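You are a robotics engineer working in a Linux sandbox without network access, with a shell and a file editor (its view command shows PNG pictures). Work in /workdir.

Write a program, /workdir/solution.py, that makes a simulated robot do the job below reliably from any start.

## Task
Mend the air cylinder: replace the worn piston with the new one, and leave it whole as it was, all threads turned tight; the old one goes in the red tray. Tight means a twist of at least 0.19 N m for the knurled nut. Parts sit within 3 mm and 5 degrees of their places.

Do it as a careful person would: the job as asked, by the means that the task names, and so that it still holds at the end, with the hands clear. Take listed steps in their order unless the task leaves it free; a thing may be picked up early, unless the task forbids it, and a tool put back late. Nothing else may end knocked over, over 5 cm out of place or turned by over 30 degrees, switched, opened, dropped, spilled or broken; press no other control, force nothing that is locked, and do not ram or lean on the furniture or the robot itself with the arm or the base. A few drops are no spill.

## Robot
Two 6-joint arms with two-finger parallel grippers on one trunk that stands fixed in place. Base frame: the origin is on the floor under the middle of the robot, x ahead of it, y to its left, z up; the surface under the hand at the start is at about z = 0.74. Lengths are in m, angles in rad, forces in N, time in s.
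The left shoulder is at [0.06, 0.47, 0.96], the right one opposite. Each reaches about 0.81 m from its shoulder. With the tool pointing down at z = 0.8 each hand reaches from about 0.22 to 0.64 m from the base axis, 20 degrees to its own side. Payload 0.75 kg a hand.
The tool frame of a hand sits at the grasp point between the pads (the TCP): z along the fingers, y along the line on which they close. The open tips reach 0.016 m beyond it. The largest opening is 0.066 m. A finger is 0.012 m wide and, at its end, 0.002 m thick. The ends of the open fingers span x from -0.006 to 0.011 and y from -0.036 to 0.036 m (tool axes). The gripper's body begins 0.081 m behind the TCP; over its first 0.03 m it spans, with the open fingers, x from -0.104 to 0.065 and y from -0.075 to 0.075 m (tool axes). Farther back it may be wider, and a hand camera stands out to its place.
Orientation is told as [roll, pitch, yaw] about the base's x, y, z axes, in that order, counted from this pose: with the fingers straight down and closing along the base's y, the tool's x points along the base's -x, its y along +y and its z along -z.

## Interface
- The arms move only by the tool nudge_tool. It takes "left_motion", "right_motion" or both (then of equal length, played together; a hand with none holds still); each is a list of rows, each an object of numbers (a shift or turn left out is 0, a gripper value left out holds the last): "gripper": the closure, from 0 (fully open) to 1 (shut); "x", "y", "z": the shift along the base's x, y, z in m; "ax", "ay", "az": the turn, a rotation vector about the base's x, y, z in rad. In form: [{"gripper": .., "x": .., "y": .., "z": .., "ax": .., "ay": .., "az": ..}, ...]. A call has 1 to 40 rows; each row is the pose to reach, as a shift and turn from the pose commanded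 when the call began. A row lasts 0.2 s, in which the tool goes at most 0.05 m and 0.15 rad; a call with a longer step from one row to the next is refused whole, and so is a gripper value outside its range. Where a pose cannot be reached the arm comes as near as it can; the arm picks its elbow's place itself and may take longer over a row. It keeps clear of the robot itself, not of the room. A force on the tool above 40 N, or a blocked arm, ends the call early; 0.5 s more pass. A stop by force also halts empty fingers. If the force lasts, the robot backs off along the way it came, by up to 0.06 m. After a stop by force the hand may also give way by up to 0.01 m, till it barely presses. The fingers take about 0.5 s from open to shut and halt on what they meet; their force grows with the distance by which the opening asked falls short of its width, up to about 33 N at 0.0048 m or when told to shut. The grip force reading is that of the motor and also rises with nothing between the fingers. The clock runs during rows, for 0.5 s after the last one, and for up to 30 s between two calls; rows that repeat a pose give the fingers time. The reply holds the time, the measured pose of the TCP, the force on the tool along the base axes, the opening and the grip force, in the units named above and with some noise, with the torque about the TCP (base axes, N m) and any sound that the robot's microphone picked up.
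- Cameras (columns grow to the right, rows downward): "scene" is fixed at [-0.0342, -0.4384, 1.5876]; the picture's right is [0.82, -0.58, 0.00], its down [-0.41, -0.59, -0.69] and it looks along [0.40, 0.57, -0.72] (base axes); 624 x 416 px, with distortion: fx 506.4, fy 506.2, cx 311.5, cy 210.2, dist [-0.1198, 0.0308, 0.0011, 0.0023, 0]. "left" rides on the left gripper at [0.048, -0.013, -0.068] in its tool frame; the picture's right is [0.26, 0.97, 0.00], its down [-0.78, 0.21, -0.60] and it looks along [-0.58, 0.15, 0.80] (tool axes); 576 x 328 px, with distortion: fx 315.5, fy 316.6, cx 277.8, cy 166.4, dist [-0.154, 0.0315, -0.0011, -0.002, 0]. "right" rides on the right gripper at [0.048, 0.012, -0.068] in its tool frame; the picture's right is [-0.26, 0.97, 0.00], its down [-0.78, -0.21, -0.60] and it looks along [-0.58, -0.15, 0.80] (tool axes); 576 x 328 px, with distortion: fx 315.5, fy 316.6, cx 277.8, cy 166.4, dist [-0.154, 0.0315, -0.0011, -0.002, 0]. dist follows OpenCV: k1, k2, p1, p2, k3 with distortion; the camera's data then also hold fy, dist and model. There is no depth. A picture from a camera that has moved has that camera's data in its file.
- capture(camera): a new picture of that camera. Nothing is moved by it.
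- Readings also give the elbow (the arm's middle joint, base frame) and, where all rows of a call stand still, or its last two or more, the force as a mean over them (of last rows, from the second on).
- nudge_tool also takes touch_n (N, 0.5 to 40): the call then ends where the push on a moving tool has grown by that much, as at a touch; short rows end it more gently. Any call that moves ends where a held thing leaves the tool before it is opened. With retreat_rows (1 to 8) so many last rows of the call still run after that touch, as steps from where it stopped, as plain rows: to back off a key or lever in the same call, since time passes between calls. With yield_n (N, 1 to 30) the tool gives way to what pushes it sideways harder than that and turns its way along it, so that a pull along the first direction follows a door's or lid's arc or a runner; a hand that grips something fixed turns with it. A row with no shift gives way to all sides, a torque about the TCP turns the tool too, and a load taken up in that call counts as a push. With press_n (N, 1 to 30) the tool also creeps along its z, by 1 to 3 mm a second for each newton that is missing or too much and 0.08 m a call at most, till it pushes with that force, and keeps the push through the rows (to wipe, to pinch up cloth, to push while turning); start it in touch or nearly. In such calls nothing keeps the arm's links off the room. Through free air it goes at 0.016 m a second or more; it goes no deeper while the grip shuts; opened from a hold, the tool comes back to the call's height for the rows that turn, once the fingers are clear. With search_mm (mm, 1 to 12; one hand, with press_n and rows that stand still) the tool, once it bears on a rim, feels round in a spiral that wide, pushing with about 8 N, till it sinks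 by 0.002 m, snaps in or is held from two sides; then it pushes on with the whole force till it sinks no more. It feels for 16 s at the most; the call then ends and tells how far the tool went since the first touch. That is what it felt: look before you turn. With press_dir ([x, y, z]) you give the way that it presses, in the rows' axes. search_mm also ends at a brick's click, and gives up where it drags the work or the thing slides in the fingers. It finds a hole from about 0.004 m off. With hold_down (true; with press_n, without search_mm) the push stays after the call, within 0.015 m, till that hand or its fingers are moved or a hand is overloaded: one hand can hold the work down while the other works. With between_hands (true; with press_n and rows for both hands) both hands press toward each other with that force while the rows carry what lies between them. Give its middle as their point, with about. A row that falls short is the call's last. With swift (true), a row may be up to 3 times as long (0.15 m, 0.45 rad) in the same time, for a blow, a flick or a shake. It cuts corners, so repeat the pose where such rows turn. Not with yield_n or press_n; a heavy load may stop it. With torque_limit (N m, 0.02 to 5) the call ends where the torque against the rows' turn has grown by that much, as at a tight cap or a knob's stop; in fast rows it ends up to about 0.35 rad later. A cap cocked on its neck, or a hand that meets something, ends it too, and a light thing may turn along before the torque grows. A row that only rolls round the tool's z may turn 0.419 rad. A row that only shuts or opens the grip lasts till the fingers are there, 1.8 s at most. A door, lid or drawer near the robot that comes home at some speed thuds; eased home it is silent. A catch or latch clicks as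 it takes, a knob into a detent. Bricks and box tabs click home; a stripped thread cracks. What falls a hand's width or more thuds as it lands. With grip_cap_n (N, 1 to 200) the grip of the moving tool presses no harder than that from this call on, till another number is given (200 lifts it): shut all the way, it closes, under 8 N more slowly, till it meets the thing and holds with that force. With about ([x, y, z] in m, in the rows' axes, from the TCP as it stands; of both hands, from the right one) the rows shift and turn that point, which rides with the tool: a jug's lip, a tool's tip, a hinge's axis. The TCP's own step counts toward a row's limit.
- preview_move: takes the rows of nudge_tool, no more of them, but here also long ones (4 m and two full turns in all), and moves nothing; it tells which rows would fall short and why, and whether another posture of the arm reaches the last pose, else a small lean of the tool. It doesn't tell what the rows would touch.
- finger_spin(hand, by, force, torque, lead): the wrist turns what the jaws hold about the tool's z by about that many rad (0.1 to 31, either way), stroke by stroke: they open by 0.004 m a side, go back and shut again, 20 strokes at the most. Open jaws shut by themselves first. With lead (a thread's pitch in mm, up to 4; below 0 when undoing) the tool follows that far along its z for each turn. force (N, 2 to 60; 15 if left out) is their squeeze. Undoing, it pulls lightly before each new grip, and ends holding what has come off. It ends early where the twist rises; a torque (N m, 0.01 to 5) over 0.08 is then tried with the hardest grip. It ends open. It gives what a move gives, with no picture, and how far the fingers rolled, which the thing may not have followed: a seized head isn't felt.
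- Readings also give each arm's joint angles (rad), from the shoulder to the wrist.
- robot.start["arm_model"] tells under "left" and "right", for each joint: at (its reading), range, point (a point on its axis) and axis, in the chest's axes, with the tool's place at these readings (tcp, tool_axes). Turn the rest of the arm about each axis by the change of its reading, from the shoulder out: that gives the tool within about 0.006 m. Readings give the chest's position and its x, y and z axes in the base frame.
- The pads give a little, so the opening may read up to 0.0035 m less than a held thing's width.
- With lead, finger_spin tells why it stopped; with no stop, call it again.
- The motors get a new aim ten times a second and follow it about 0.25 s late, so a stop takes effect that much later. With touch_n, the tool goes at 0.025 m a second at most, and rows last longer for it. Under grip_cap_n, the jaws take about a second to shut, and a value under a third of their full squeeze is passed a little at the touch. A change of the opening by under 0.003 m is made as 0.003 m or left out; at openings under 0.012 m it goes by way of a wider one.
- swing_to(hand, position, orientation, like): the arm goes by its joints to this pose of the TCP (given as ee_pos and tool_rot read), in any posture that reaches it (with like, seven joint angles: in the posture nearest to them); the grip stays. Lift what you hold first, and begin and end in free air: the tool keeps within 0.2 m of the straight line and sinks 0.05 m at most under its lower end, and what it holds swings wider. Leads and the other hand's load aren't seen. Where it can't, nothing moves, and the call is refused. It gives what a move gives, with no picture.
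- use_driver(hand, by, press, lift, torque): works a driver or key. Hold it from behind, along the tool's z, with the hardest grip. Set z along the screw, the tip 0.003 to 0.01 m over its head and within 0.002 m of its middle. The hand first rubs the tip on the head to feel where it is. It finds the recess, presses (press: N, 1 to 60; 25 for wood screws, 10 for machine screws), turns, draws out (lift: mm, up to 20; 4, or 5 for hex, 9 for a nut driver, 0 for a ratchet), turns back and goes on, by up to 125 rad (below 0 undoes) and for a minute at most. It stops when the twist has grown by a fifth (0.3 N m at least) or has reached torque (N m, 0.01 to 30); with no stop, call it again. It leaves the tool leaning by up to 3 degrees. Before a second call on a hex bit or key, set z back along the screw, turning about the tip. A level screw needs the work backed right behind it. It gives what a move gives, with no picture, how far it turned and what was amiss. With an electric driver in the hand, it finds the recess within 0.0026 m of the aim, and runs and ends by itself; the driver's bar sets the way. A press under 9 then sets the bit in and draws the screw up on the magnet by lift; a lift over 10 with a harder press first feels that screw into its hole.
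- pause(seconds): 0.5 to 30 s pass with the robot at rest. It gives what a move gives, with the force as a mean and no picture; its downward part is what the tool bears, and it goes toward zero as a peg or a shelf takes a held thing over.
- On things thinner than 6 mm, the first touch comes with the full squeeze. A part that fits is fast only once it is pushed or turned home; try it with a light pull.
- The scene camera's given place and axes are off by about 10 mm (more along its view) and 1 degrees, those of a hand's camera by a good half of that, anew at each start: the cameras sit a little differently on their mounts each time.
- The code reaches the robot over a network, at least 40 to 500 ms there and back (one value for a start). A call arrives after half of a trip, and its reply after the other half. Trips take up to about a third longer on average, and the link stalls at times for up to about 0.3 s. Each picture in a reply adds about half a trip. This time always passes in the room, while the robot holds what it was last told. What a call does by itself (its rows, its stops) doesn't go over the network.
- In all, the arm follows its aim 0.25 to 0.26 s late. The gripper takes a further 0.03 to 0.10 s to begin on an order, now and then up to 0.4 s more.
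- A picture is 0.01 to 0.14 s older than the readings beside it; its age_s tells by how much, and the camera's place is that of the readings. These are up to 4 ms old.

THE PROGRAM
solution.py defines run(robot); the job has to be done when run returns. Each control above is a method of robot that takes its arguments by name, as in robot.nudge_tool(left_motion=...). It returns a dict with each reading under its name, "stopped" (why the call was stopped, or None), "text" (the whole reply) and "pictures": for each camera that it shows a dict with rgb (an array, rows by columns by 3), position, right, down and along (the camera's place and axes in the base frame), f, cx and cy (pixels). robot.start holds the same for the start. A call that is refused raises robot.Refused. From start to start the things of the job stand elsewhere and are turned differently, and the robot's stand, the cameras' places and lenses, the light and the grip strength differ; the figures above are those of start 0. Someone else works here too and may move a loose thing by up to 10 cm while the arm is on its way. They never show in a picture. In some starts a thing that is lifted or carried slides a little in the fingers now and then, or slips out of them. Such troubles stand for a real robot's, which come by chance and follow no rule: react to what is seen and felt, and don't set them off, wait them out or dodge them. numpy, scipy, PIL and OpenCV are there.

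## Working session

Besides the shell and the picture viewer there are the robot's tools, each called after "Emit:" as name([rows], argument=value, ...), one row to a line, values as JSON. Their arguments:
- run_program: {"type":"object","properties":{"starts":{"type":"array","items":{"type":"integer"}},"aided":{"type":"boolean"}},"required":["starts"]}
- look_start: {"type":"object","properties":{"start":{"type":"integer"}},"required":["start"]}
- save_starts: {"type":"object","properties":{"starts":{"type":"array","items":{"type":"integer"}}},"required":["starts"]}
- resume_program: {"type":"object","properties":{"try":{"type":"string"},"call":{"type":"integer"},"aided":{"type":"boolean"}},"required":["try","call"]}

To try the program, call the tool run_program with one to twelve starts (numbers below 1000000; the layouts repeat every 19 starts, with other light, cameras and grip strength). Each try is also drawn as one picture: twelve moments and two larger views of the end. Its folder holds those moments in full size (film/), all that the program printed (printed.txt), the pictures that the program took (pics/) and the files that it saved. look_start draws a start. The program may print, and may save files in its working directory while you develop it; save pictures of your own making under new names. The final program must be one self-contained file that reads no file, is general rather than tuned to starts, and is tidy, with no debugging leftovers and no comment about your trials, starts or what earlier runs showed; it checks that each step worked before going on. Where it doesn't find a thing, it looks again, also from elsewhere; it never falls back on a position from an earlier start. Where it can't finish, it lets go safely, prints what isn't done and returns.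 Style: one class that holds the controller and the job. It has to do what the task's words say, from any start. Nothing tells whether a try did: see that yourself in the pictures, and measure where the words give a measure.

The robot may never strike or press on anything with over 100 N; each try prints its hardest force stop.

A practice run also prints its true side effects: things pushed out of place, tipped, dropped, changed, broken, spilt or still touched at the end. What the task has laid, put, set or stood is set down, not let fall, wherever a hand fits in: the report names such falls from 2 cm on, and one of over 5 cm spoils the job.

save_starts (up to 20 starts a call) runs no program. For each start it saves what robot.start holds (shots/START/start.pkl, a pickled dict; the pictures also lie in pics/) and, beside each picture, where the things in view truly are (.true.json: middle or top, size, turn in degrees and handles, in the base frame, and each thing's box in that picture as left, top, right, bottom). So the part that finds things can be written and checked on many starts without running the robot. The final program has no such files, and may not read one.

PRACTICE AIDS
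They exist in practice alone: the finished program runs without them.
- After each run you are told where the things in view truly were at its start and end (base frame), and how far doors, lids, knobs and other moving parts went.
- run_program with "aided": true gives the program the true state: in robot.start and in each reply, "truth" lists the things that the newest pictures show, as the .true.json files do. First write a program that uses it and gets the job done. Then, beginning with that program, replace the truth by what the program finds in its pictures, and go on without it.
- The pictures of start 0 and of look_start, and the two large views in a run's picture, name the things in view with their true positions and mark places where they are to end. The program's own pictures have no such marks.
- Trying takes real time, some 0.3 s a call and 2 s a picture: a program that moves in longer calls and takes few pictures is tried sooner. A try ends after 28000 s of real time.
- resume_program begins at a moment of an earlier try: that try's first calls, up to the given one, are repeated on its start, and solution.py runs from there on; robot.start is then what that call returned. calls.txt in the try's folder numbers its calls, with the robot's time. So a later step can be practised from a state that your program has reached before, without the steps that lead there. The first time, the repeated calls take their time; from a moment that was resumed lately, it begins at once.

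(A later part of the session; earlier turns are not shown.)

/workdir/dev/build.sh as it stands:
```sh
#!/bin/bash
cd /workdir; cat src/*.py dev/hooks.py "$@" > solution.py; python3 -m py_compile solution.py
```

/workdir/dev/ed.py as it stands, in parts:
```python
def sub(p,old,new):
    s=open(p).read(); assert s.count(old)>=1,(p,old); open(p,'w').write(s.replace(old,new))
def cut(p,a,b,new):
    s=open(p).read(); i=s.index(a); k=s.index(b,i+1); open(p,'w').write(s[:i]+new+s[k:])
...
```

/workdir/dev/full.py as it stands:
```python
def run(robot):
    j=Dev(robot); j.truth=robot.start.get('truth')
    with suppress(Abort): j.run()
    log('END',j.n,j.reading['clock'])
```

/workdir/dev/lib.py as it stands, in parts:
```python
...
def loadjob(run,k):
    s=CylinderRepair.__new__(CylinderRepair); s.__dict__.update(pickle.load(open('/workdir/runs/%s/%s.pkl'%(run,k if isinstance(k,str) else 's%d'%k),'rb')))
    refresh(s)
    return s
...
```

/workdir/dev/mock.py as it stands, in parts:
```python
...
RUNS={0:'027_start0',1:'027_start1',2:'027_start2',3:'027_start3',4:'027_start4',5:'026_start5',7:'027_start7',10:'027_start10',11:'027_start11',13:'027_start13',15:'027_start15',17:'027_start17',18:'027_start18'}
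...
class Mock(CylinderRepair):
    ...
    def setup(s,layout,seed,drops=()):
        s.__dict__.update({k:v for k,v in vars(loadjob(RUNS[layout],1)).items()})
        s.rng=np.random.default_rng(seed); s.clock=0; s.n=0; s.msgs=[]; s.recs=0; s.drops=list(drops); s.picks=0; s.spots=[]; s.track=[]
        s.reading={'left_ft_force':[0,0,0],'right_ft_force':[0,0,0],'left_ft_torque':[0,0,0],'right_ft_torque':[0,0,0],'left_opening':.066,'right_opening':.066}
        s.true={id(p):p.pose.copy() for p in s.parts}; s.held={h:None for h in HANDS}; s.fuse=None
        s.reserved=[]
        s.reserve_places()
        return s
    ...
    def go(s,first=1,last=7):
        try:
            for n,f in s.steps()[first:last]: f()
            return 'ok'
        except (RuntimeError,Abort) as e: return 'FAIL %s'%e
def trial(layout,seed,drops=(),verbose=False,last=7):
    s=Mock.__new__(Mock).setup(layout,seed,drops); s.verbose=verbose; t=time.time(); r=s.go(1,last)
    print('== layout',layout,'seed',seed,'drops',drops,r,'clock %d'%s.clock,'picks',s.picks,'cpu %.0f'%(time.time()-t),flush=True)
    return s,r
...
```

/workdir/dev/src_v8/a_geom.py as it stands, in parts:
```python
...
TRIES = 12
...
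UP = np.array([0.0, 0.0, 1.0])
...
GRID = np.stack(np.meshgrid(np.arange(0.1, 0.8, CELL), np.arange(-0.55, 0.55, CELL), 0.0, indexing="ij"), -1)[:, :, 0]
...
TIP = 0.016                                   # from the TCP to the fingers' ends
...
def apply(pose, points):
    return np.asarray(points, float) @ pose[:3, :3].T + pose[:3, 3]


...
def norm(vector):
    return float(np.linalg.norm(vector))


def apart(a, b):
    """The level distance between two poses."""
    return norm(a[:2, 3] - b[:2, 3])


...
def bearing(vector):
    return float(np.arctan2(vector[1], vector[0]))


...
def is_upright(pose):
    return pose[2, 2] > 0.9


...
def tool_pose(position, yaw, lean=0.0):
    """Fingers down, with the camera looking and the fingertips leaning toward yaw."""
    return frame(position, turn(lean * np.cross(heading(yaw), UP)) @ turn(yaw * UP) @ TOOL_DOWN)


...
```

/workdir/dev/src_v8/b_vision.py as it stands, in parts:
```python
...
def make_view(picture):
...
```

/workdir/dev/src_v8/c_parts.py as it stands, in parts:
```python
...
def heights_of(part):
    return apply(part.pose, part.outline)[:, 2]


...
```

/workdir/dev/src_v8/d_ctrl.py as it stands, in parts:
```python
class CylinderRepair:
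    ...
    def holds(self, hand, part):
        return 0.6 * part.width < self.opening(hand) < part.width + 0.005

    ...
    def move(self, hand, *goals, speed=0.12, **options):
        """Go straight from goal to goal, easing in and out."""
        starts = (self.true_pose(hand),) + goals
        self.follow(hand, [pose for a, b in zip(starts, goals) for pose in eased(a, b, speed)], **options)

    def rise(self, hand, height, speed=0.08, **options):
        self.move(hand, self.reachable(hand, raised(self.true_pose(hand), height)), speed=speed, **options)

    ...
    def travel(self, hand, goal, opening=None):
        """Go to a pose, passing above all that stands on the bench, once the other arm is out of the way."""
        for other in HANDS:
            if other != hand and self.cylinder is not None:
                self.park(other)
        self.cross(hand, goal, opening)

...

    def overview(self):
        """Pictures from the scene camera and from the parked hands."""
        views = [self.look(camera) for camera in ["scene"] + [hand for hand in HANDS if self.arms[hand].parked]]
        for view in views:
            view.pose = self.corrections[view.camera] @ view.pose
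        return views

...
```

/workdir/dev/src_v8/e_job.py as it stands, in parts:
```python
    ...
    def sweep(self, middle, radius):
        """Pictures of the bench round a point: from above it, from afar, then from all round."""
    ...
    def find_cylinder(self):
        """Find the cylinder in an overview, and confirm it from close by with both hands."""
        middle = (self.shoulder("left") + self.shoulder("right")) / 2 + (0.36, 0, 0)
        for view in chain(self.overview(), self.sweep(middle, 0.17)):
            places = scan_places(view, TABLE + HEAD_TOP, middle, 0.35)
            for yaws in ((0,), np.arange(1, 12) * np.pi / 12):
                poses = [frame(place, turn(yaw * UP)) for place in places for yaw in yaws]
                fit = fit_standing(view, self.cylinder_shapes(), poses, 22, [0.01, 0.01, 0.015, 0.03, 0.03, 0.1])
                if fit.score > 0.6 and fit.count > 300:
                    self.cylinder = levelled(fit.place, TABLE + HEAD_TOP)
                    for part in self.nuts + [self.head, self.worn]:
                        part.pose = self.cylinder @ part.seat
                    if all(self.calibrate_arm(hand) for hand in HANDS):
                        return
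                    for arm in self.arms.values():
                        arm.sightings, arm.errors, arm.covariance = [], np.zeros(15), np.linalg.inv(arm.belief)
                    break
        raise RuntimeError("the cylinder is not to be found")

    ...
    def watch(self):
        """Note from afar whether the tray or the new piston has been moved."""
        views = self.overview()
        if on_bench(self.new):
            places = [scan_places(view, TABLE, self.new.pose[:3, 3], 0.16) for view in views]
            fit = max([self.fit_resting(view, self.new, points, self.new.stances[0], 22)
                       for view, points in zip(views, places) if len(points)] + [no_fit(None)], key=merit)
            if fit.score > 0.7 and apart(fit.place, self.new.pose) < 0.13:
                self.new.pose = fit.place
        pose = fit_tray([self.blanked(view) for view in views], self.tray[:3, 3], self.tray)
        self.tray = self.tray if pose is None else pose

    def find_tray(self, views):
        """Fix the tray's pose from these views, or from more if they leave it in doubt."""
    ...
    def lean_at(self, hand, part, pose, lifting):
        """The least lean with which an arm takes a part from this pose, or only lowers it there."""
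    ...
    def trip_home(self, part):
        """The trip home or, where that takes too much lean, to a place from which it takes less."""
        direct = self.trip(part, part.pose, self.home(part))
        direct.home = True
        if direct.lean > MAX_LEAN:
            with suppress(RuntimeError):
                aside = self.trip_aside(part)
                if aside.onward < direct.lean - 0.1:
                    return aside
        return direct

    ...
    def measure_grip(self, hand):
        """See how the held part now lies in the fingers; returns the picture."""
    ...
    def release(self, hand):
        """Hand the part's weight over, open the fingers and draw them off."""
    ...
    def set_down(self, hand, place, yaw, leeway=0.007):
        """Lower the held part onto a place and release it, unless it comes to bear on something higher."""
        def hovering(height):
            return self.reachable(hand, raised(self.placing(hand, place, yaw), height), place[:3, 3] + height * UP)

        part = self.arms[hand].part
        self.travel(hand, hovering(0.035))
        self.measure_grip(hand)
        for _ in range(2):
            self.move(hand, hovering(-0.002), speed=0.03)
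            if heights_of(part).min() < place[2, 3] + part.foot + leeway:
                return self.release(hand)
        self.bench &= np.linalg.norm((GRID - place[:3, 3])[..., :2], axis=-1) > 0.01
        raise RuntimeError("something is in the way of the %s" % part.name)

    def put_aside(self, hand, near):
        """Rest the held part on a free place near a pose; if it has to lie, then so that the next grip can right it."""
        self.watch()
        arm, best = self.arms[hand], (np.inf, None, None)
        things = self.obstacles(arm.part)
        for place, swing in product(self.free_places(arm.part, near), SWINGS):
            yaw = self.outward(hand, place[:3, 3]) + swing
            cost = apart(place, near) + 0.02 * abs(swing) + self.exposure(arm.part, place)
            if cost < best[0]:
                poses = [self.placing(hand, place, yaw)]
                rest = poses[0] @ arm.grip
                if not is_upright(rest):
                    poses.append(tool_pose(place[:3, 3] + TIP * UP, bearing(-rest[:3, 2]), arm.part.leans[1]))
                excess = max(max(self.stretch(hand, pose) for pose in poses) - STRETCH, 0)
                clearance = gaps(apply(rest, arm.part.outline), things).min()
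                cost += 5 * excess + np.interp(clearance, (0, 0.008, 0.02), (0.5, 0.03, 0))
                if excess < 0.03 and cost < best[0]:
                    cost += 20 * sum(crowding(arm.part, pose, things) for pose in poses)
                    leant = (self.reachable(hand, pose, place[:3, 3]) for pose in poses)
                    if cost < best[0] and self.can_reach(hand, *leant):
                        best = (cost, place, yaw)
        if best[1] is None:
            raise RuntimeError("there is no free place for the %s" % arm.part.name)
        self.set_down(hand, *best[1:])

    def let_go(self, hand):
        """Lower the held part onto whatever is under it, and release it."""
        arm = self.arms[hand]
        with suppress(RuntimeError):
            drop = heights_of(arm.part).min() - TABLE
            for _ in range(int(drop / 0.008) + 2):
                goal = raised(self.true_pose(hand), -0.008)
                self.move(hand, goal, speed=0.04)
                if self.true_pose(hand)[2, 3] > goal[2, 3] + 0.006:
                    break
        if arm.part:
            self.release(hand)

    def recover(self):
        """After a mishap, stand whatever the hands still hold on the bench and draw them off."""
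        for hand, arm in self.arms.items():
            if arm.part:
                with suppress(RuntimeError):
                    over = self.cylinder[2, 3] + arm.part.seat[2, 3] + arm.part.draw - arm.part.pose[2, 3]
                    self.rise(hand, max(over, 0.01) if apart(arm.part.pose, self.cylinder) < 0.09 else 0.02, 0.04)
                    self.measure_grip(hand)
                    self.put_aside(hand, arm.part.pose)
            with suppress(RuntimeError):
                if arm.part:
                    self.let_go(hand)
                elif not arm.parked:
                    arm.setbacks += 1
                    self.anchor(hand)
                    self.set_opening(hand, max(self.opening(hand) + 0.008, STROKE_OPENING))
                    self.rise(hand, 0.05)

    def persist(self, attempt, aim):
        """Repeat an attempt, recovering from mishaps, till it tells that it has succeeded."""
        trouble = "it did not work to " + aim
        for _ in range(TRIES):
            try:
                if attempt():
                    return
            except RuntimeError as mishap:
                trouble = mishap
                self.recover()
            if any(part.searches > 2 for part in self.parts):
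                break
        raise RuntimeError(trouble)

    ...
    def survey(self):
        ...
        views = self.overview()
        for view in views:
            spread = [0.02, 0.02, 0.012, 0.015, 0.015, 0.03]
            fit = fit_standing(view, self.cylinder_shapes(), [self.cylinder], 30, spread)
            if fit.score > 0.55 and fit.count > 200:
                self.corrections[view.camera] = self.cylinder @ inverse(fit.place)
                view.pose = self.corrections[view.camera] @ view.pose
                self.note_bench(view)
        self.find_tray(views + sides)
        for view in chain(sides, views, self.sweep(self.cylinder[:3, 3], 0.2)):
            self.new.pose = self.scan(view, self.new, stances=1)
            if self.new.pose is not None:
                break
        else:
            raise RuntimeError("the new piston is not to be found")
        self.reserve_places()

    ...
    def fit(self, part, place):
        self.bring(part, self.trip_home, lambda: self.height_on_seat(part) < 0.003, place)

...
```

```bash
cd /workdir && cat dev/ed.py && cat > /tmp/e.py <<'E'
exec(open('/workdir/dev/ed.py').read())
sub(D,'''    def overview(self):
''','''    def start_view(self):
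        """The scene camera's first picture, in which no arm is over the work yet."""
        view = make_view(self.robot.start["pictures"]["scene"])
        view.camera = "scene"
        return view

    def overview(self):
''')
sub(D,'part.width + 0.005','part.width + 0.0025')
sub(J,'for view in chain(self.overview(), self.sweep(middle, 0.17)):','for view in chain(self.overview(), [self.start_view()], self.sweep(middle, 0.17)):')
sub(J,'''        views = self.overview()
        for view in views:
            spread = [0.02''','''        for view in self.overview() + [self.start_view()]:
            spread = [0.02''')
sub(J,'''        self.find_tray(views + sides)
''','''        views = self.overview()
        self.find_tray(views + sides)
''')
sub(J,'if fit.score > 0.7 and apart(fit.place, self.new.pose) < 0.13:','if fit.score > 0.7 and 0.008 < apart(fit.place, self.new.pose) < 0.13:')
cut(J,'''        part = self.arms[hand].part
        self.travel(hand, hovering(0.035))''','''    def put_aside(''','''        part = self.arms[hand].part
        try:
            self.travel(hand, hovering(0.035))
            self.measure_grip(hand)
            for _ in range(2):
                self.move(hand, hovering(-0.002), speed=0.03)
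                if heights_of(part).min() < place[2, 3] + part.foot + leeway:
                    return self.release(hand)
            raise RuntimeError("something is in the way of the %s" % part.name)
        finally:
            if self.arms[hand].part and apart(part.pose, place) < 0.03:
                self.bench &= np.linalg.norm((GRID - place[:3, 3])[..., :2], axis=-1) > 0.01

''')
sub(J,'''"""Lower the held part onto a place and release it, unless it comes to bear on something higher."""''','''"""Lower the held part onto a place and release it; a place where that fails is not used again."""''')
sub(J,'''"""Rest the held part on a free place near a pose; if it has to lie, then so that the next grip can right it."""''','''"""Rest the held part on a free place near a pose, with room for the next grip, which may have to right it."""''')
sub(J,'''                if not is_upright(rest):
                    poses.append(tool_pose(place[:3, 3] + TIP * UP, bearing(-rest[:3, 2]), arm.part.leans[1]))
''','''                if not is_upright(rest):
                    poses.append(tool_pose(place[:3, 3] + TIP * UP, bearing(-rest[:3, 2]), arm.part.leans[1]))
                elif arm.part is not self.head:
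                    lean = self.lean_at(hand, arm.part, place, False)
                    poses.append(tool_pose(apply(place, (arm.part.tips + TIP) * UP), yaw, lean))
''')
sub(J,'''            if arm.part:
                with suppress(RuntimeError):
                    over =''','''            for _ in range(2):
                with suppress(RuntimeError):
                    if arm.part:
                        self.back_out(hand)
                        self.put_aside(hand, arm.part.pose)
@@                    over =''')
cut(J,'@@','''            with suppress(RuntimeError):
                if arm.part:
                    self.let_go''','')
sub(J,'''    def recover(self):
''','''    def back_out(self, hand):
        """Lift the held part clear of where it is, and see how it lies in the fingers."""
        part = self.arms[hand].part
        over = self.cylinder[2, 3] + part.seat[2, 3] + part.draw - part.pose[2, 3]
        self.rise(hand, max(over, 0.01) if apart(part.pose, self.cylinder) < 0.09 else 0.02, 0.04)
        self.measure_grip(hand)

    def recover(self):
''')
sub(J,'''        trouble = "it did not work to " + aim
        for _ in range(TRIES):
            try:
''','''        for _ in range(TRIES):
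            trouble = "it did not work to " + aim
            try:
''')
E
python3 /tmp/e.py && diff dev/src_v8/e_job.py src/e_job.py | head -120; grep -n "TRIES\|^SWINGS\|^MAX_LEAN\|^STRE" src/a_geom.py; grep -n "def tool_pose" -A8 src/a_geom.py;  grep -n "def slant" -A5 src/a_geom.py
```

```text
def sub(p,old,new):
    s=open(p).read(); assert s.count(old)>=1,(p,old); open(p,'w').write(s.replace(old,new))
def cut(p,a,b,new):
    s=open(p).read(); i=s.index(a); k=s.index(b,i+1); open(p,'w').write(s[:i]+new+s[k:])
A,B,C,D,J,H=['/workdir/'+f for f in ('src/a_geom.py','src/b_vision.py','src/c_parts.py','src/d_ctrl.py','src/e_job.py','dev/hooks.py')]
26c26
<         for view in chain(self.overview(), self.sweep(middle, 0.17)):
---
>         for view in chain(self.overview(), [self.start_view()], self.sweep(middle, 0.17)):
195c195
<             if fit.score > 0.7 and apart(fit.place, self.new.pose) < 0.13:
---
>             if fit.score > 0.7 and 0.008 < apart(fit.place, self.new.pose) < 0.13:
413c413
<         """Lower the held part onto a place and release it, unless it comes to bear on something higher."""
---
>         """Lower the held part onto a place and release it; a place where that fails is not used again."""
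418,425c418,428
<         self.travel(hand, hovering(0.035))
<         self.measure_grip(hand)
<         for _ in range(2):
<             self.move(hand, hovering(-0.002), speed=0.03)
<             if heights_of(part).min() < place[2, 3] + part.foot + leeway:
<                 return self.release(hand)
<         self.bench &= np.linalg.norm((GRID - place[:3, 3])[..., :2], axis=-1) > 0.01
<         raise RuntimeError("something is in the way of the %s" % part.name)
---
>         try:
>             self.travel(hand, hovering(0.035))
>             self.measure_grip(hand)
>             for _ in range(2):
>                 self.move(hand, hovering(-0.002), speed=0.03)
>                 if heights_of(part).min() < place[2, 3] + part.foot + leeway:
>                     return self.release(hand)
>             raise RuntimeError("something is in the way of the %s" % part.name)
>         finally:
>             if self.arms[hand].part and apart(part.pose, place) < 0.03:
>                 self.bench &= np.linalg.norm((GRID - place[:3, 3])[..., :2], axis=-1) > 0.01
428c431
<         """Rest the held part on a free place near a pose; if it has to lie, then so that the next grip can right it."""
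---
>         """Rest the held part on a free place near a pose, with room for the next grip, which may have to right it."""
439a443,445
>                 elif arm.part is not self.head:
>                     lean = self.lean_at(hand, arm.part, place, False)
>                     poses.append(tool_pose(apply(place, (arm.part.tips + TIP) * UP), yaw, lean))
464a471,477
>     def back_out(self, hand):
>         """Lift the held part clear of where it is, and see how it lies in the fingers."""
>         part = self.arms[hand].part
>         over = self.cylinder[2, 3] + part.seat[2, 3] + part.draw - part.pose[2, 3]
>         self.rise(hand, max(over, 0.01) if apart(part.pose, self.cylinder) < 0.09 else 0.02, 0.04)
>         self.measure_grip(hand)
> 
468c481
<             if arm.part:
---
>             for _ in range(2):
470,473c483,485
<                     over = self.cylinder[2, 3] + arm.part.seat[2, 3] + arm.part.draw - arm.part.pose[2, 3]
<                     self.rise(hand, max(over, 0.01) if apart(arm.part.pose, self.cylinder) < 0.09 else 0.02, 0.04)
<                     self.measure_grip(hand)
<                     self.put_aside(hand, arm.part.pose)
---
>                     if arm.part:
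>                         self.back_out(hand)
>                         self.put_aside(hand, arm.part.pose)
485d496
<         trouble = "it did not work to " + aim
486a498
>             trouble = "it did not work to " + aim
649,650c661
<         views = self.overview()
<         for view in views:
---
>         for view in self.overview() + [self.start_view()]:
656a668
>         views = self.overview()
17:TRIES = 12
32:STRETCH = 0.6                                 # the farthest that the wrist is taken from the shoulder
34:STRENGTH = 1.16                               # the moment, in kg m, that the shoulder is asked to lift
35:MAX_LEAN = 0.65                               # beyond it, a part is set down on the way and gripped anew
45:SWINGS = np.array([0.0, -0.5, 0.5, -1.0, 1.0, -1.5, 1.5, -2.1, 2.1, -2.7, 2.7])     # turns of the hand to choose from
172:def tool_pose(position, yaw, lean=0.0):
173-    """Fingers down, with the camera looking and the fingertips leaning toward yaw."""
174-    return frame(position, turn(lean * np.cross(heading(yaw), UP)) @ turn(yaw * UP) @ TOOL_DOWN)
175-
176-
177-def hand_points(opening):
178-    """Points on the underside of hand and wrist in the tool frame, the four corners of the fingertips first."""
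179-    sections = ((0.016, -0.0017, 0.0082, 0.002), (0.0, -0.007, 0.012, 0.009),
180-                (-0.016, -0.014, 0.016, 0.017), (-0.04, -0.023, 0.025, 0.027))
163:def slant(grip):
164-    """The tool's lean at which a part that it holds like this is upright."""
165-    return float(np.arctan2(-grip[0, 2], -grip[2, 2]))
166-
167-
168-def yaw_of(tool):
```

```bash
cd /workdir && cat dev/mock.py | cut -c1-240
```

```text
exec(open('/workdir/dev/lib.py').read())
import traceback, copy
class Abort(Exception): pass
RUNS={0:'027_start0',1:'027_start1',2:'027_start2',3:'027_start3',4:'027_start4',5:'026_start5',7:'027_start7',10:'027_start10',11:'027_start11',13:'027_start13',15:'027_start15',17:'027_start17',18:'027_start18'}
for f in sorted(glob.glob('/workdir/runs/03*_start*/s1.pkl')+glob.glob('/workdir/runs/04*_start*/s1.pkl')):
    RUNS[int(f.split('start')[-1].split('/')[0])%19]=f.split('/')[-2]
CAM=loadcap('027_start10',207)
class Mock(CylinderRepair):
    verbose=False
    def setup(s,layout,seed,drops=()):
        s.__dict__.update({k:v for k,v in vars(loadjob(RUNS[layout],1)).items()})
        s.rng=np.random.default_rng(seed); s.clock=0; s.n=0; s.msgs=[]; s.recs=0; s.drops=list(drops); s.picks=0; s.spots=[]; s.track=[]
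        s.reading={'left_ft_force':[0,0,0],'right_ft_force':[0,0,0],'left_ft_torque':[0,0,0],'right_ft_torque':[0,0,0],'left_opening':.066,'right_opening':.066}
        s.true={id(p):p.pose.copy() for p in s.parts}; s.held={h:None for h in HANDS}; s.fuse=None
        s.reserved=[]
        s.reserve_places()
        return s
    def say(s,*a):
        s.msgs.append(' '.join(str(x) for x in a))
        if s.verbose: print('t=%d'%s.clock,*a)
    def rel(s,p): return mm(p[:3,3]-s.cylinder[:3,3]).round().astype(int).tolist()
    def read_pose(s,h): return forward(s.arms[h],s.arms[h].angles)[0]
    def anchor(s,h): a=s.arms[h]; a.command=s.holding_command(h,a.angles); s.clock+=1.5
    def things(s,but=None):
        return [('cyl',(BODY,s.cylinder)),('tray',(TRAY,s.tray))]+[(p.name,(p.shapes,s.true[id(p)])) for p in s.parts if p is not but]
    def fall(s,p):
        P=s.true[id(p)]; T=[t for n,t in s.things(p)]
        for k in range(3000):
            st=p.stances[s.rng.choice(len(p.stances),p={4:[.15,.55,.1,.2],1:[1],3:[.6,.4,0]}[len(p.stances)])][0]
            xy=P[:2,3]+s.rng.normal(size=2)*(.03 if p.name=='nut' else .008)*(1+k/100)
            z=TABLE
            if np.abs(xy-s.cylinder[:2,3]).max()<.045 and p.name=='nut': z=s.cylinder[2,3]
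            if p.name!='nut' and apart(P,s.cylinder)<.005: s.true[id(p)]=s.cylinder@p.seat; return
            yaw=s.rng.uniform(0,6.3) if p is not s.head else bearing(P[:3,0])+s.rng.normal()*.15
            Q=resting(p,np.r_[xy,z],turn(yaw*UP)@turn((0,st,0)))
            if gaps(apply(Q,p.outline)+.001*UP,T).min()>0 and gaps(apply(Q,[p.contact*UP]),T).min()>.007 and s.inland[cell_of(np.r_[xy,0])]>.012: s.true[id(p)]=Q; return
    def come_to_rest(s,p):
        P=s.true[id(p)]
        if s.height_on_seat(p,P)<np.inf: s.true[id(p)]=raised(s.cylinder@p.seat,THREAD if p.name=='nut' else 0); return
        t=np.arccos(np.clip(P[2,2],-1,1))
        st=(0 if t<.6 else np.pi if t>2.4 else np.pi/2) if p.name=='nut' else 0 if t<.75 else 1.865
        ax=np.cross(UP,P[:3,2]); R=turn((st-t)*ax/max(norm(ax),1e-9))@P[:3,:3]
        low=apply(P,p.outline)[:,2].min()
        if low>TABLE+.012: s.say('!! released high',p.name,mm(low-TABLE))
        at=apply(P,p.contact*UP) if p.name=='nut' or st else P[:3,3]
        s.true[id(p)]=resting(p,np.r_[at[:2],TABLE+TRAY_FLOOR*(apart(P,s.tray)<.05)],R)
    def send(s,h,commands,opening=None,**o):
        a=s.arms[h]; a.parked=False; s.n+=1; s.clock+=.8+.2*len(commands)+.6*(opening is not None); stopped=False
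        if s.clock>3500: raise Abort('clock')
        if len(commands)+(opening is not None)>40: s.say('!! too many rows')
        if opening is not None:
            if opening>0:
                if s.held[h]:
                    p=s.held[h][0]; s.held[h]=None; s.come_to_rest(p); s.fuse=None
                s.reading[h+'_opening']=min(opening,.066)
            elif not s.held[h]:
                tool=s.true_pose(h); s.reading[h+'_opening']=0
                for p in s.parts:
                    c=apply(inverse(tool)@s.true[id(p)],p.contact*UP)
                    if p.width>s.reading[h+'_opening'] and abs(c[1])<.01 and abs(c[0]-.003)<.012 and -.02<c[2]<.018:
                        s.reading[h+'_opening']=p.width
                        if not (p.name=='nut' and s.height_on_seat(p,s.true[id(p)])<np.inf): s.held[h]=(p,inverse(tool)@s.true[id(p)])
        if a.part and not s.held[h] and s.reading[h+'_opening']>0: s.true[id(a.part)]=a.part.pose.copy(); s.held[h]=(a.part,a.grip.copy())
        if not a.part and s.held[h] and s.held[h][0].name=='nut' and s.height_on_seat(s.held[h][0])<.009: p=s.held[h][0]; s.held[h]=None; s.come_to_rest(p)
        worst={}
        for k,c in enumerate(commands):
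            way=pose_error(forward(a,c)[0],forward(a,a.command)[0])
            if norm(way[:3])>.05 or (norm(way[3:])>.15 and np.abs(c-a.command)[:5].max()>.03): s.say('!! long row',way)
            q=c-(s.holding_command(h,c)-c); fr=FRICTION+FRICTION_BY_MOMENT*s.moment(h,forward(a,q)[0],a.load); q=np.clip(a.angles,q-fr,q+fr)
            if meets_platform(shifted(forward(a,q)[0],(.008,0,0))): s.say('!! platform',h,s.where()); stopped=True; break
            a.angles=q; a.command=c; tool=s.true_pose(h)
            if s.held[h]: s.true[id(s.held[h][0])]=tool@s.held[h][1]; s.track.append((s.held[h][0].name,s.true[id(s.held[h][0])][:3,3]-s.cylinder[:3,3]))
            if tool[2,3]<.95 and (k%2==0 or k==len(commands)-1):
                pts=apply(tool,hand_points(s.reading[h+'_opening']+.002)); but=s.held[h][0] if s.held[h] else None
                for n,t in s.things(but):
                    if norm(t[1][:2,3]-tool[:2,3])<.3:
                        worst[n]=min(worst.get(n,1),gaps(pts,[t]).min())
                        if but and apart(s.true[id(but)],s.cylinder@but.seat)>.006: worst['load-'+n]=min(worst.get('load-'+n,1),gaps(apply(s.true[id(but)],but.outline),[t]).min()+.002)
                worst['table']=min(worst.get('table',1),pts[:,2].min()-TABLE+.002)
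            if s.fuse is not None and s.held[h]:
                s.fuse-=1
                if s.fuse<0:
                    p=s.held[h][0]; at=s.rel(s.true[id(p)]); s.held[h]=None; s.fall(p); s.fuse=None; s.reading[h+'_opening']=0; stopped=True
                    s.say('-- slip',p.name,at,'->',s.rel(s.true[id(p)]),round(np.degrees(np.arccos(np.clip(s.true[id(p)][2,2],-1,1))))); break
        for n,g in worst.items():
            if g<-.002: s.say('!! touch',h,n,mm(g),s.where())
        if a.part: a.part.pose=s.true_pose(h)@a.grip
        if stopped: s.anchor(h)
        if a.part and not s.holds(h,a.part):
            part,a.part,a.load=a.part,None,0.; s.note_fall(part); raise RuntimeError('the %s slipped'%part.name)
        return not stopped
    def where(s): return ' '.join(f.name for f in traceback.extract_stack() if f.filename=='<string>' and f.name not in('follow','move','attempt','persist','bring','cross'))[-60:]
    def look(s,c): s.clock+=.6; return Record(camera=c,pose=s.camera_pose(c) if c in HANDS else None)
    def overview(s): return [s.look('scene')]+[s.look(h) for h in HANDS if s.arms[h].parked]
    def sees(s,v,p):
        if v.camera=='scene': return s.rng.random()<.5
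        w=copy.copy(CAM); w.free=np.ones_like(CAM.free); add_fingers(w,s.mount(v.camera),s.opening(v.camera)); B=inverse(v.pose)
        E=visible_edges(w,p.shapes[p.sunk*(s.height_on_seat(p,s.true[id(p)])<1):],B@s.true[id(p)],[(sh,B@P) for n,(sh,P) in s.things(p)])
        return len(E)>(36 if p.name=='nut' else 45) and apply(B@s.true[id(p)],E[:,:3])[:,2].min()>0
    def sight_cylinder(s,v,search=False): return True
    def fit_near(s,v,p):
        if p.name=='nut' and s.height_on_seat(p,s.true[id(p)])<np.inf and s.height_on_seat(p)<np.inf: s.true[id(p)]=p.pose.copy()
        ok=norm(s.true[id(p)][:2,3]-p.pose[:2,3])<.025 and s.sees(v,p)
        if not ok: s.say('  not near',p.name,s.rel(p.pose),'seen' if s.sees(v,p) else 'unseen')
        return s.true[id(p)].copy() if ok else None
    def scan(s,v,p,wrong=(),stances=3): return s.true[id(p)].copy() if s.sees(v,p) else None
    def watch(s): s.clock+=3
    def find_tray(s,views): s.clock+=1
    def measure_grip(s,h): s.clock+=1; return s.look(h)
    def twist(s,h): return .31
    def pick(s,h,p,lean):
        s.picks+=1
        s.fuse=None
        if s.picks in s.drops: s.fuse=int(s.rng.integers(2,55))
        s.say('pick',p.name,h,'lean %.2f'%lean,s.rel(p.pose),round(np.degrees(np.arccos(np.clip(p.pose[2,2],-1,1))))); super().pick(h,p,lean)
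    def set_down(s,h,place,yaw,*a,**k): s.spots.append((s.arms[h].part.shapes,place)); s.say('   down',s.rel(place),'swing %.1f'%wrap(yaw-s.outward(h,place[:3,3]))); super().set_down(h,place,yaw,*a,**k)
    def recover(s):
        s.recs+=1; s.say('-- recover' if 'slipped' in str(sys.exc_info()[1]) else '!! recover',sys.exc_info()[1],' '.join(f.name for f in traceback.extract_tb(sys.exc_info()[2]))[-70:])
        if s.recs>14: raise Abort('recs')
        super().recover()
    def go(s,first=1,last=7):
        try:
            for n,f in s.steps()[first:last]: f()
            return 'ok'
        except (RuntimeError,Abort) as e: return 'FAIL %s'%e
def trial(layout,seed,drops=(),verbose=False,last=7):
    s=Mock.__new__(Mock).setup(layout,seed,drops); s.verbose=verbose; t=time.time(); r=s.go(1,last)
    print('== layout',layout,'seed',seed,'drops',drops,r,'clock %d'%s.clock,'picks',s.picks,'cpu %.0f'%(time.time()-t),flush=True)
    return s,r
if sys.argv[0].endswith('mock.py'):
    for l in map(int,sys.argv[1:]): trial(l,0,verbose=True)
```

```bash
cd /workdir && cat > /tmp/a.py <<'E'
exec(open('/workdir/dev/mock.py').read())
RUNS[2]='034_start116'
s=Mock.__new__(Mock).setup(2,0); j=loadjob('034_start116','l491')
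for k in ('arms','nuts','head','worn','new','parts','tray','bench','inland','reserved'): setattr(s,k,getattr(j,k))
s.true={id(p):p.pose.copy() for p in s.parts}; s.verbose=True
print(s.go(6,7))
E
python3 /tmp/a.py | tail -22; cat > /tmp/fz.py <<'E'
exec(open('/workdir/dev/mock.py').read())
a,b=int(sys.argv[1]),int(sys.argv[2])
for seed in range(a,b):
    rng=np.random.default_rng(seed); drops=tuple(sorted(set(rng.integers(1,17,3).tolist())))
    try:
        s,r=trial(seed%19,seed,drops)
        for m in [m for m in s.msgs if m.startswith('!!')][:4]: print('    ',m,flush=True)
    except Exception as e: print('CRASH',seed,traceback.format_exc()[-600:],flush=True)
E
sed -i "s/3:\[.6,.4,0\]}/3:[.6,.4,0],2:[1,0]}/" dev/mock.py
mkdir -p /tmp/fz; (nohup python3 /tmp/fz.py 1000 1057 > /tmp/fz/a.txt 2>&1 &) ; (nohup python3 /tmp/fz.py 1057 1114 > /tmp/fz/b.txt 2>&1 &); dev/build.sh dev/full.py
```

```text
t=28 pick nut right lean 0.00 [100, 49, -98] 0
t=40    down [97, 122, -98] swing -1.5
t=64 pick nut right lean 0.00 [97, 122, -98] 0
t=193 pick nut right lean 0.00 [-93, 123, -98] 0
ok
```

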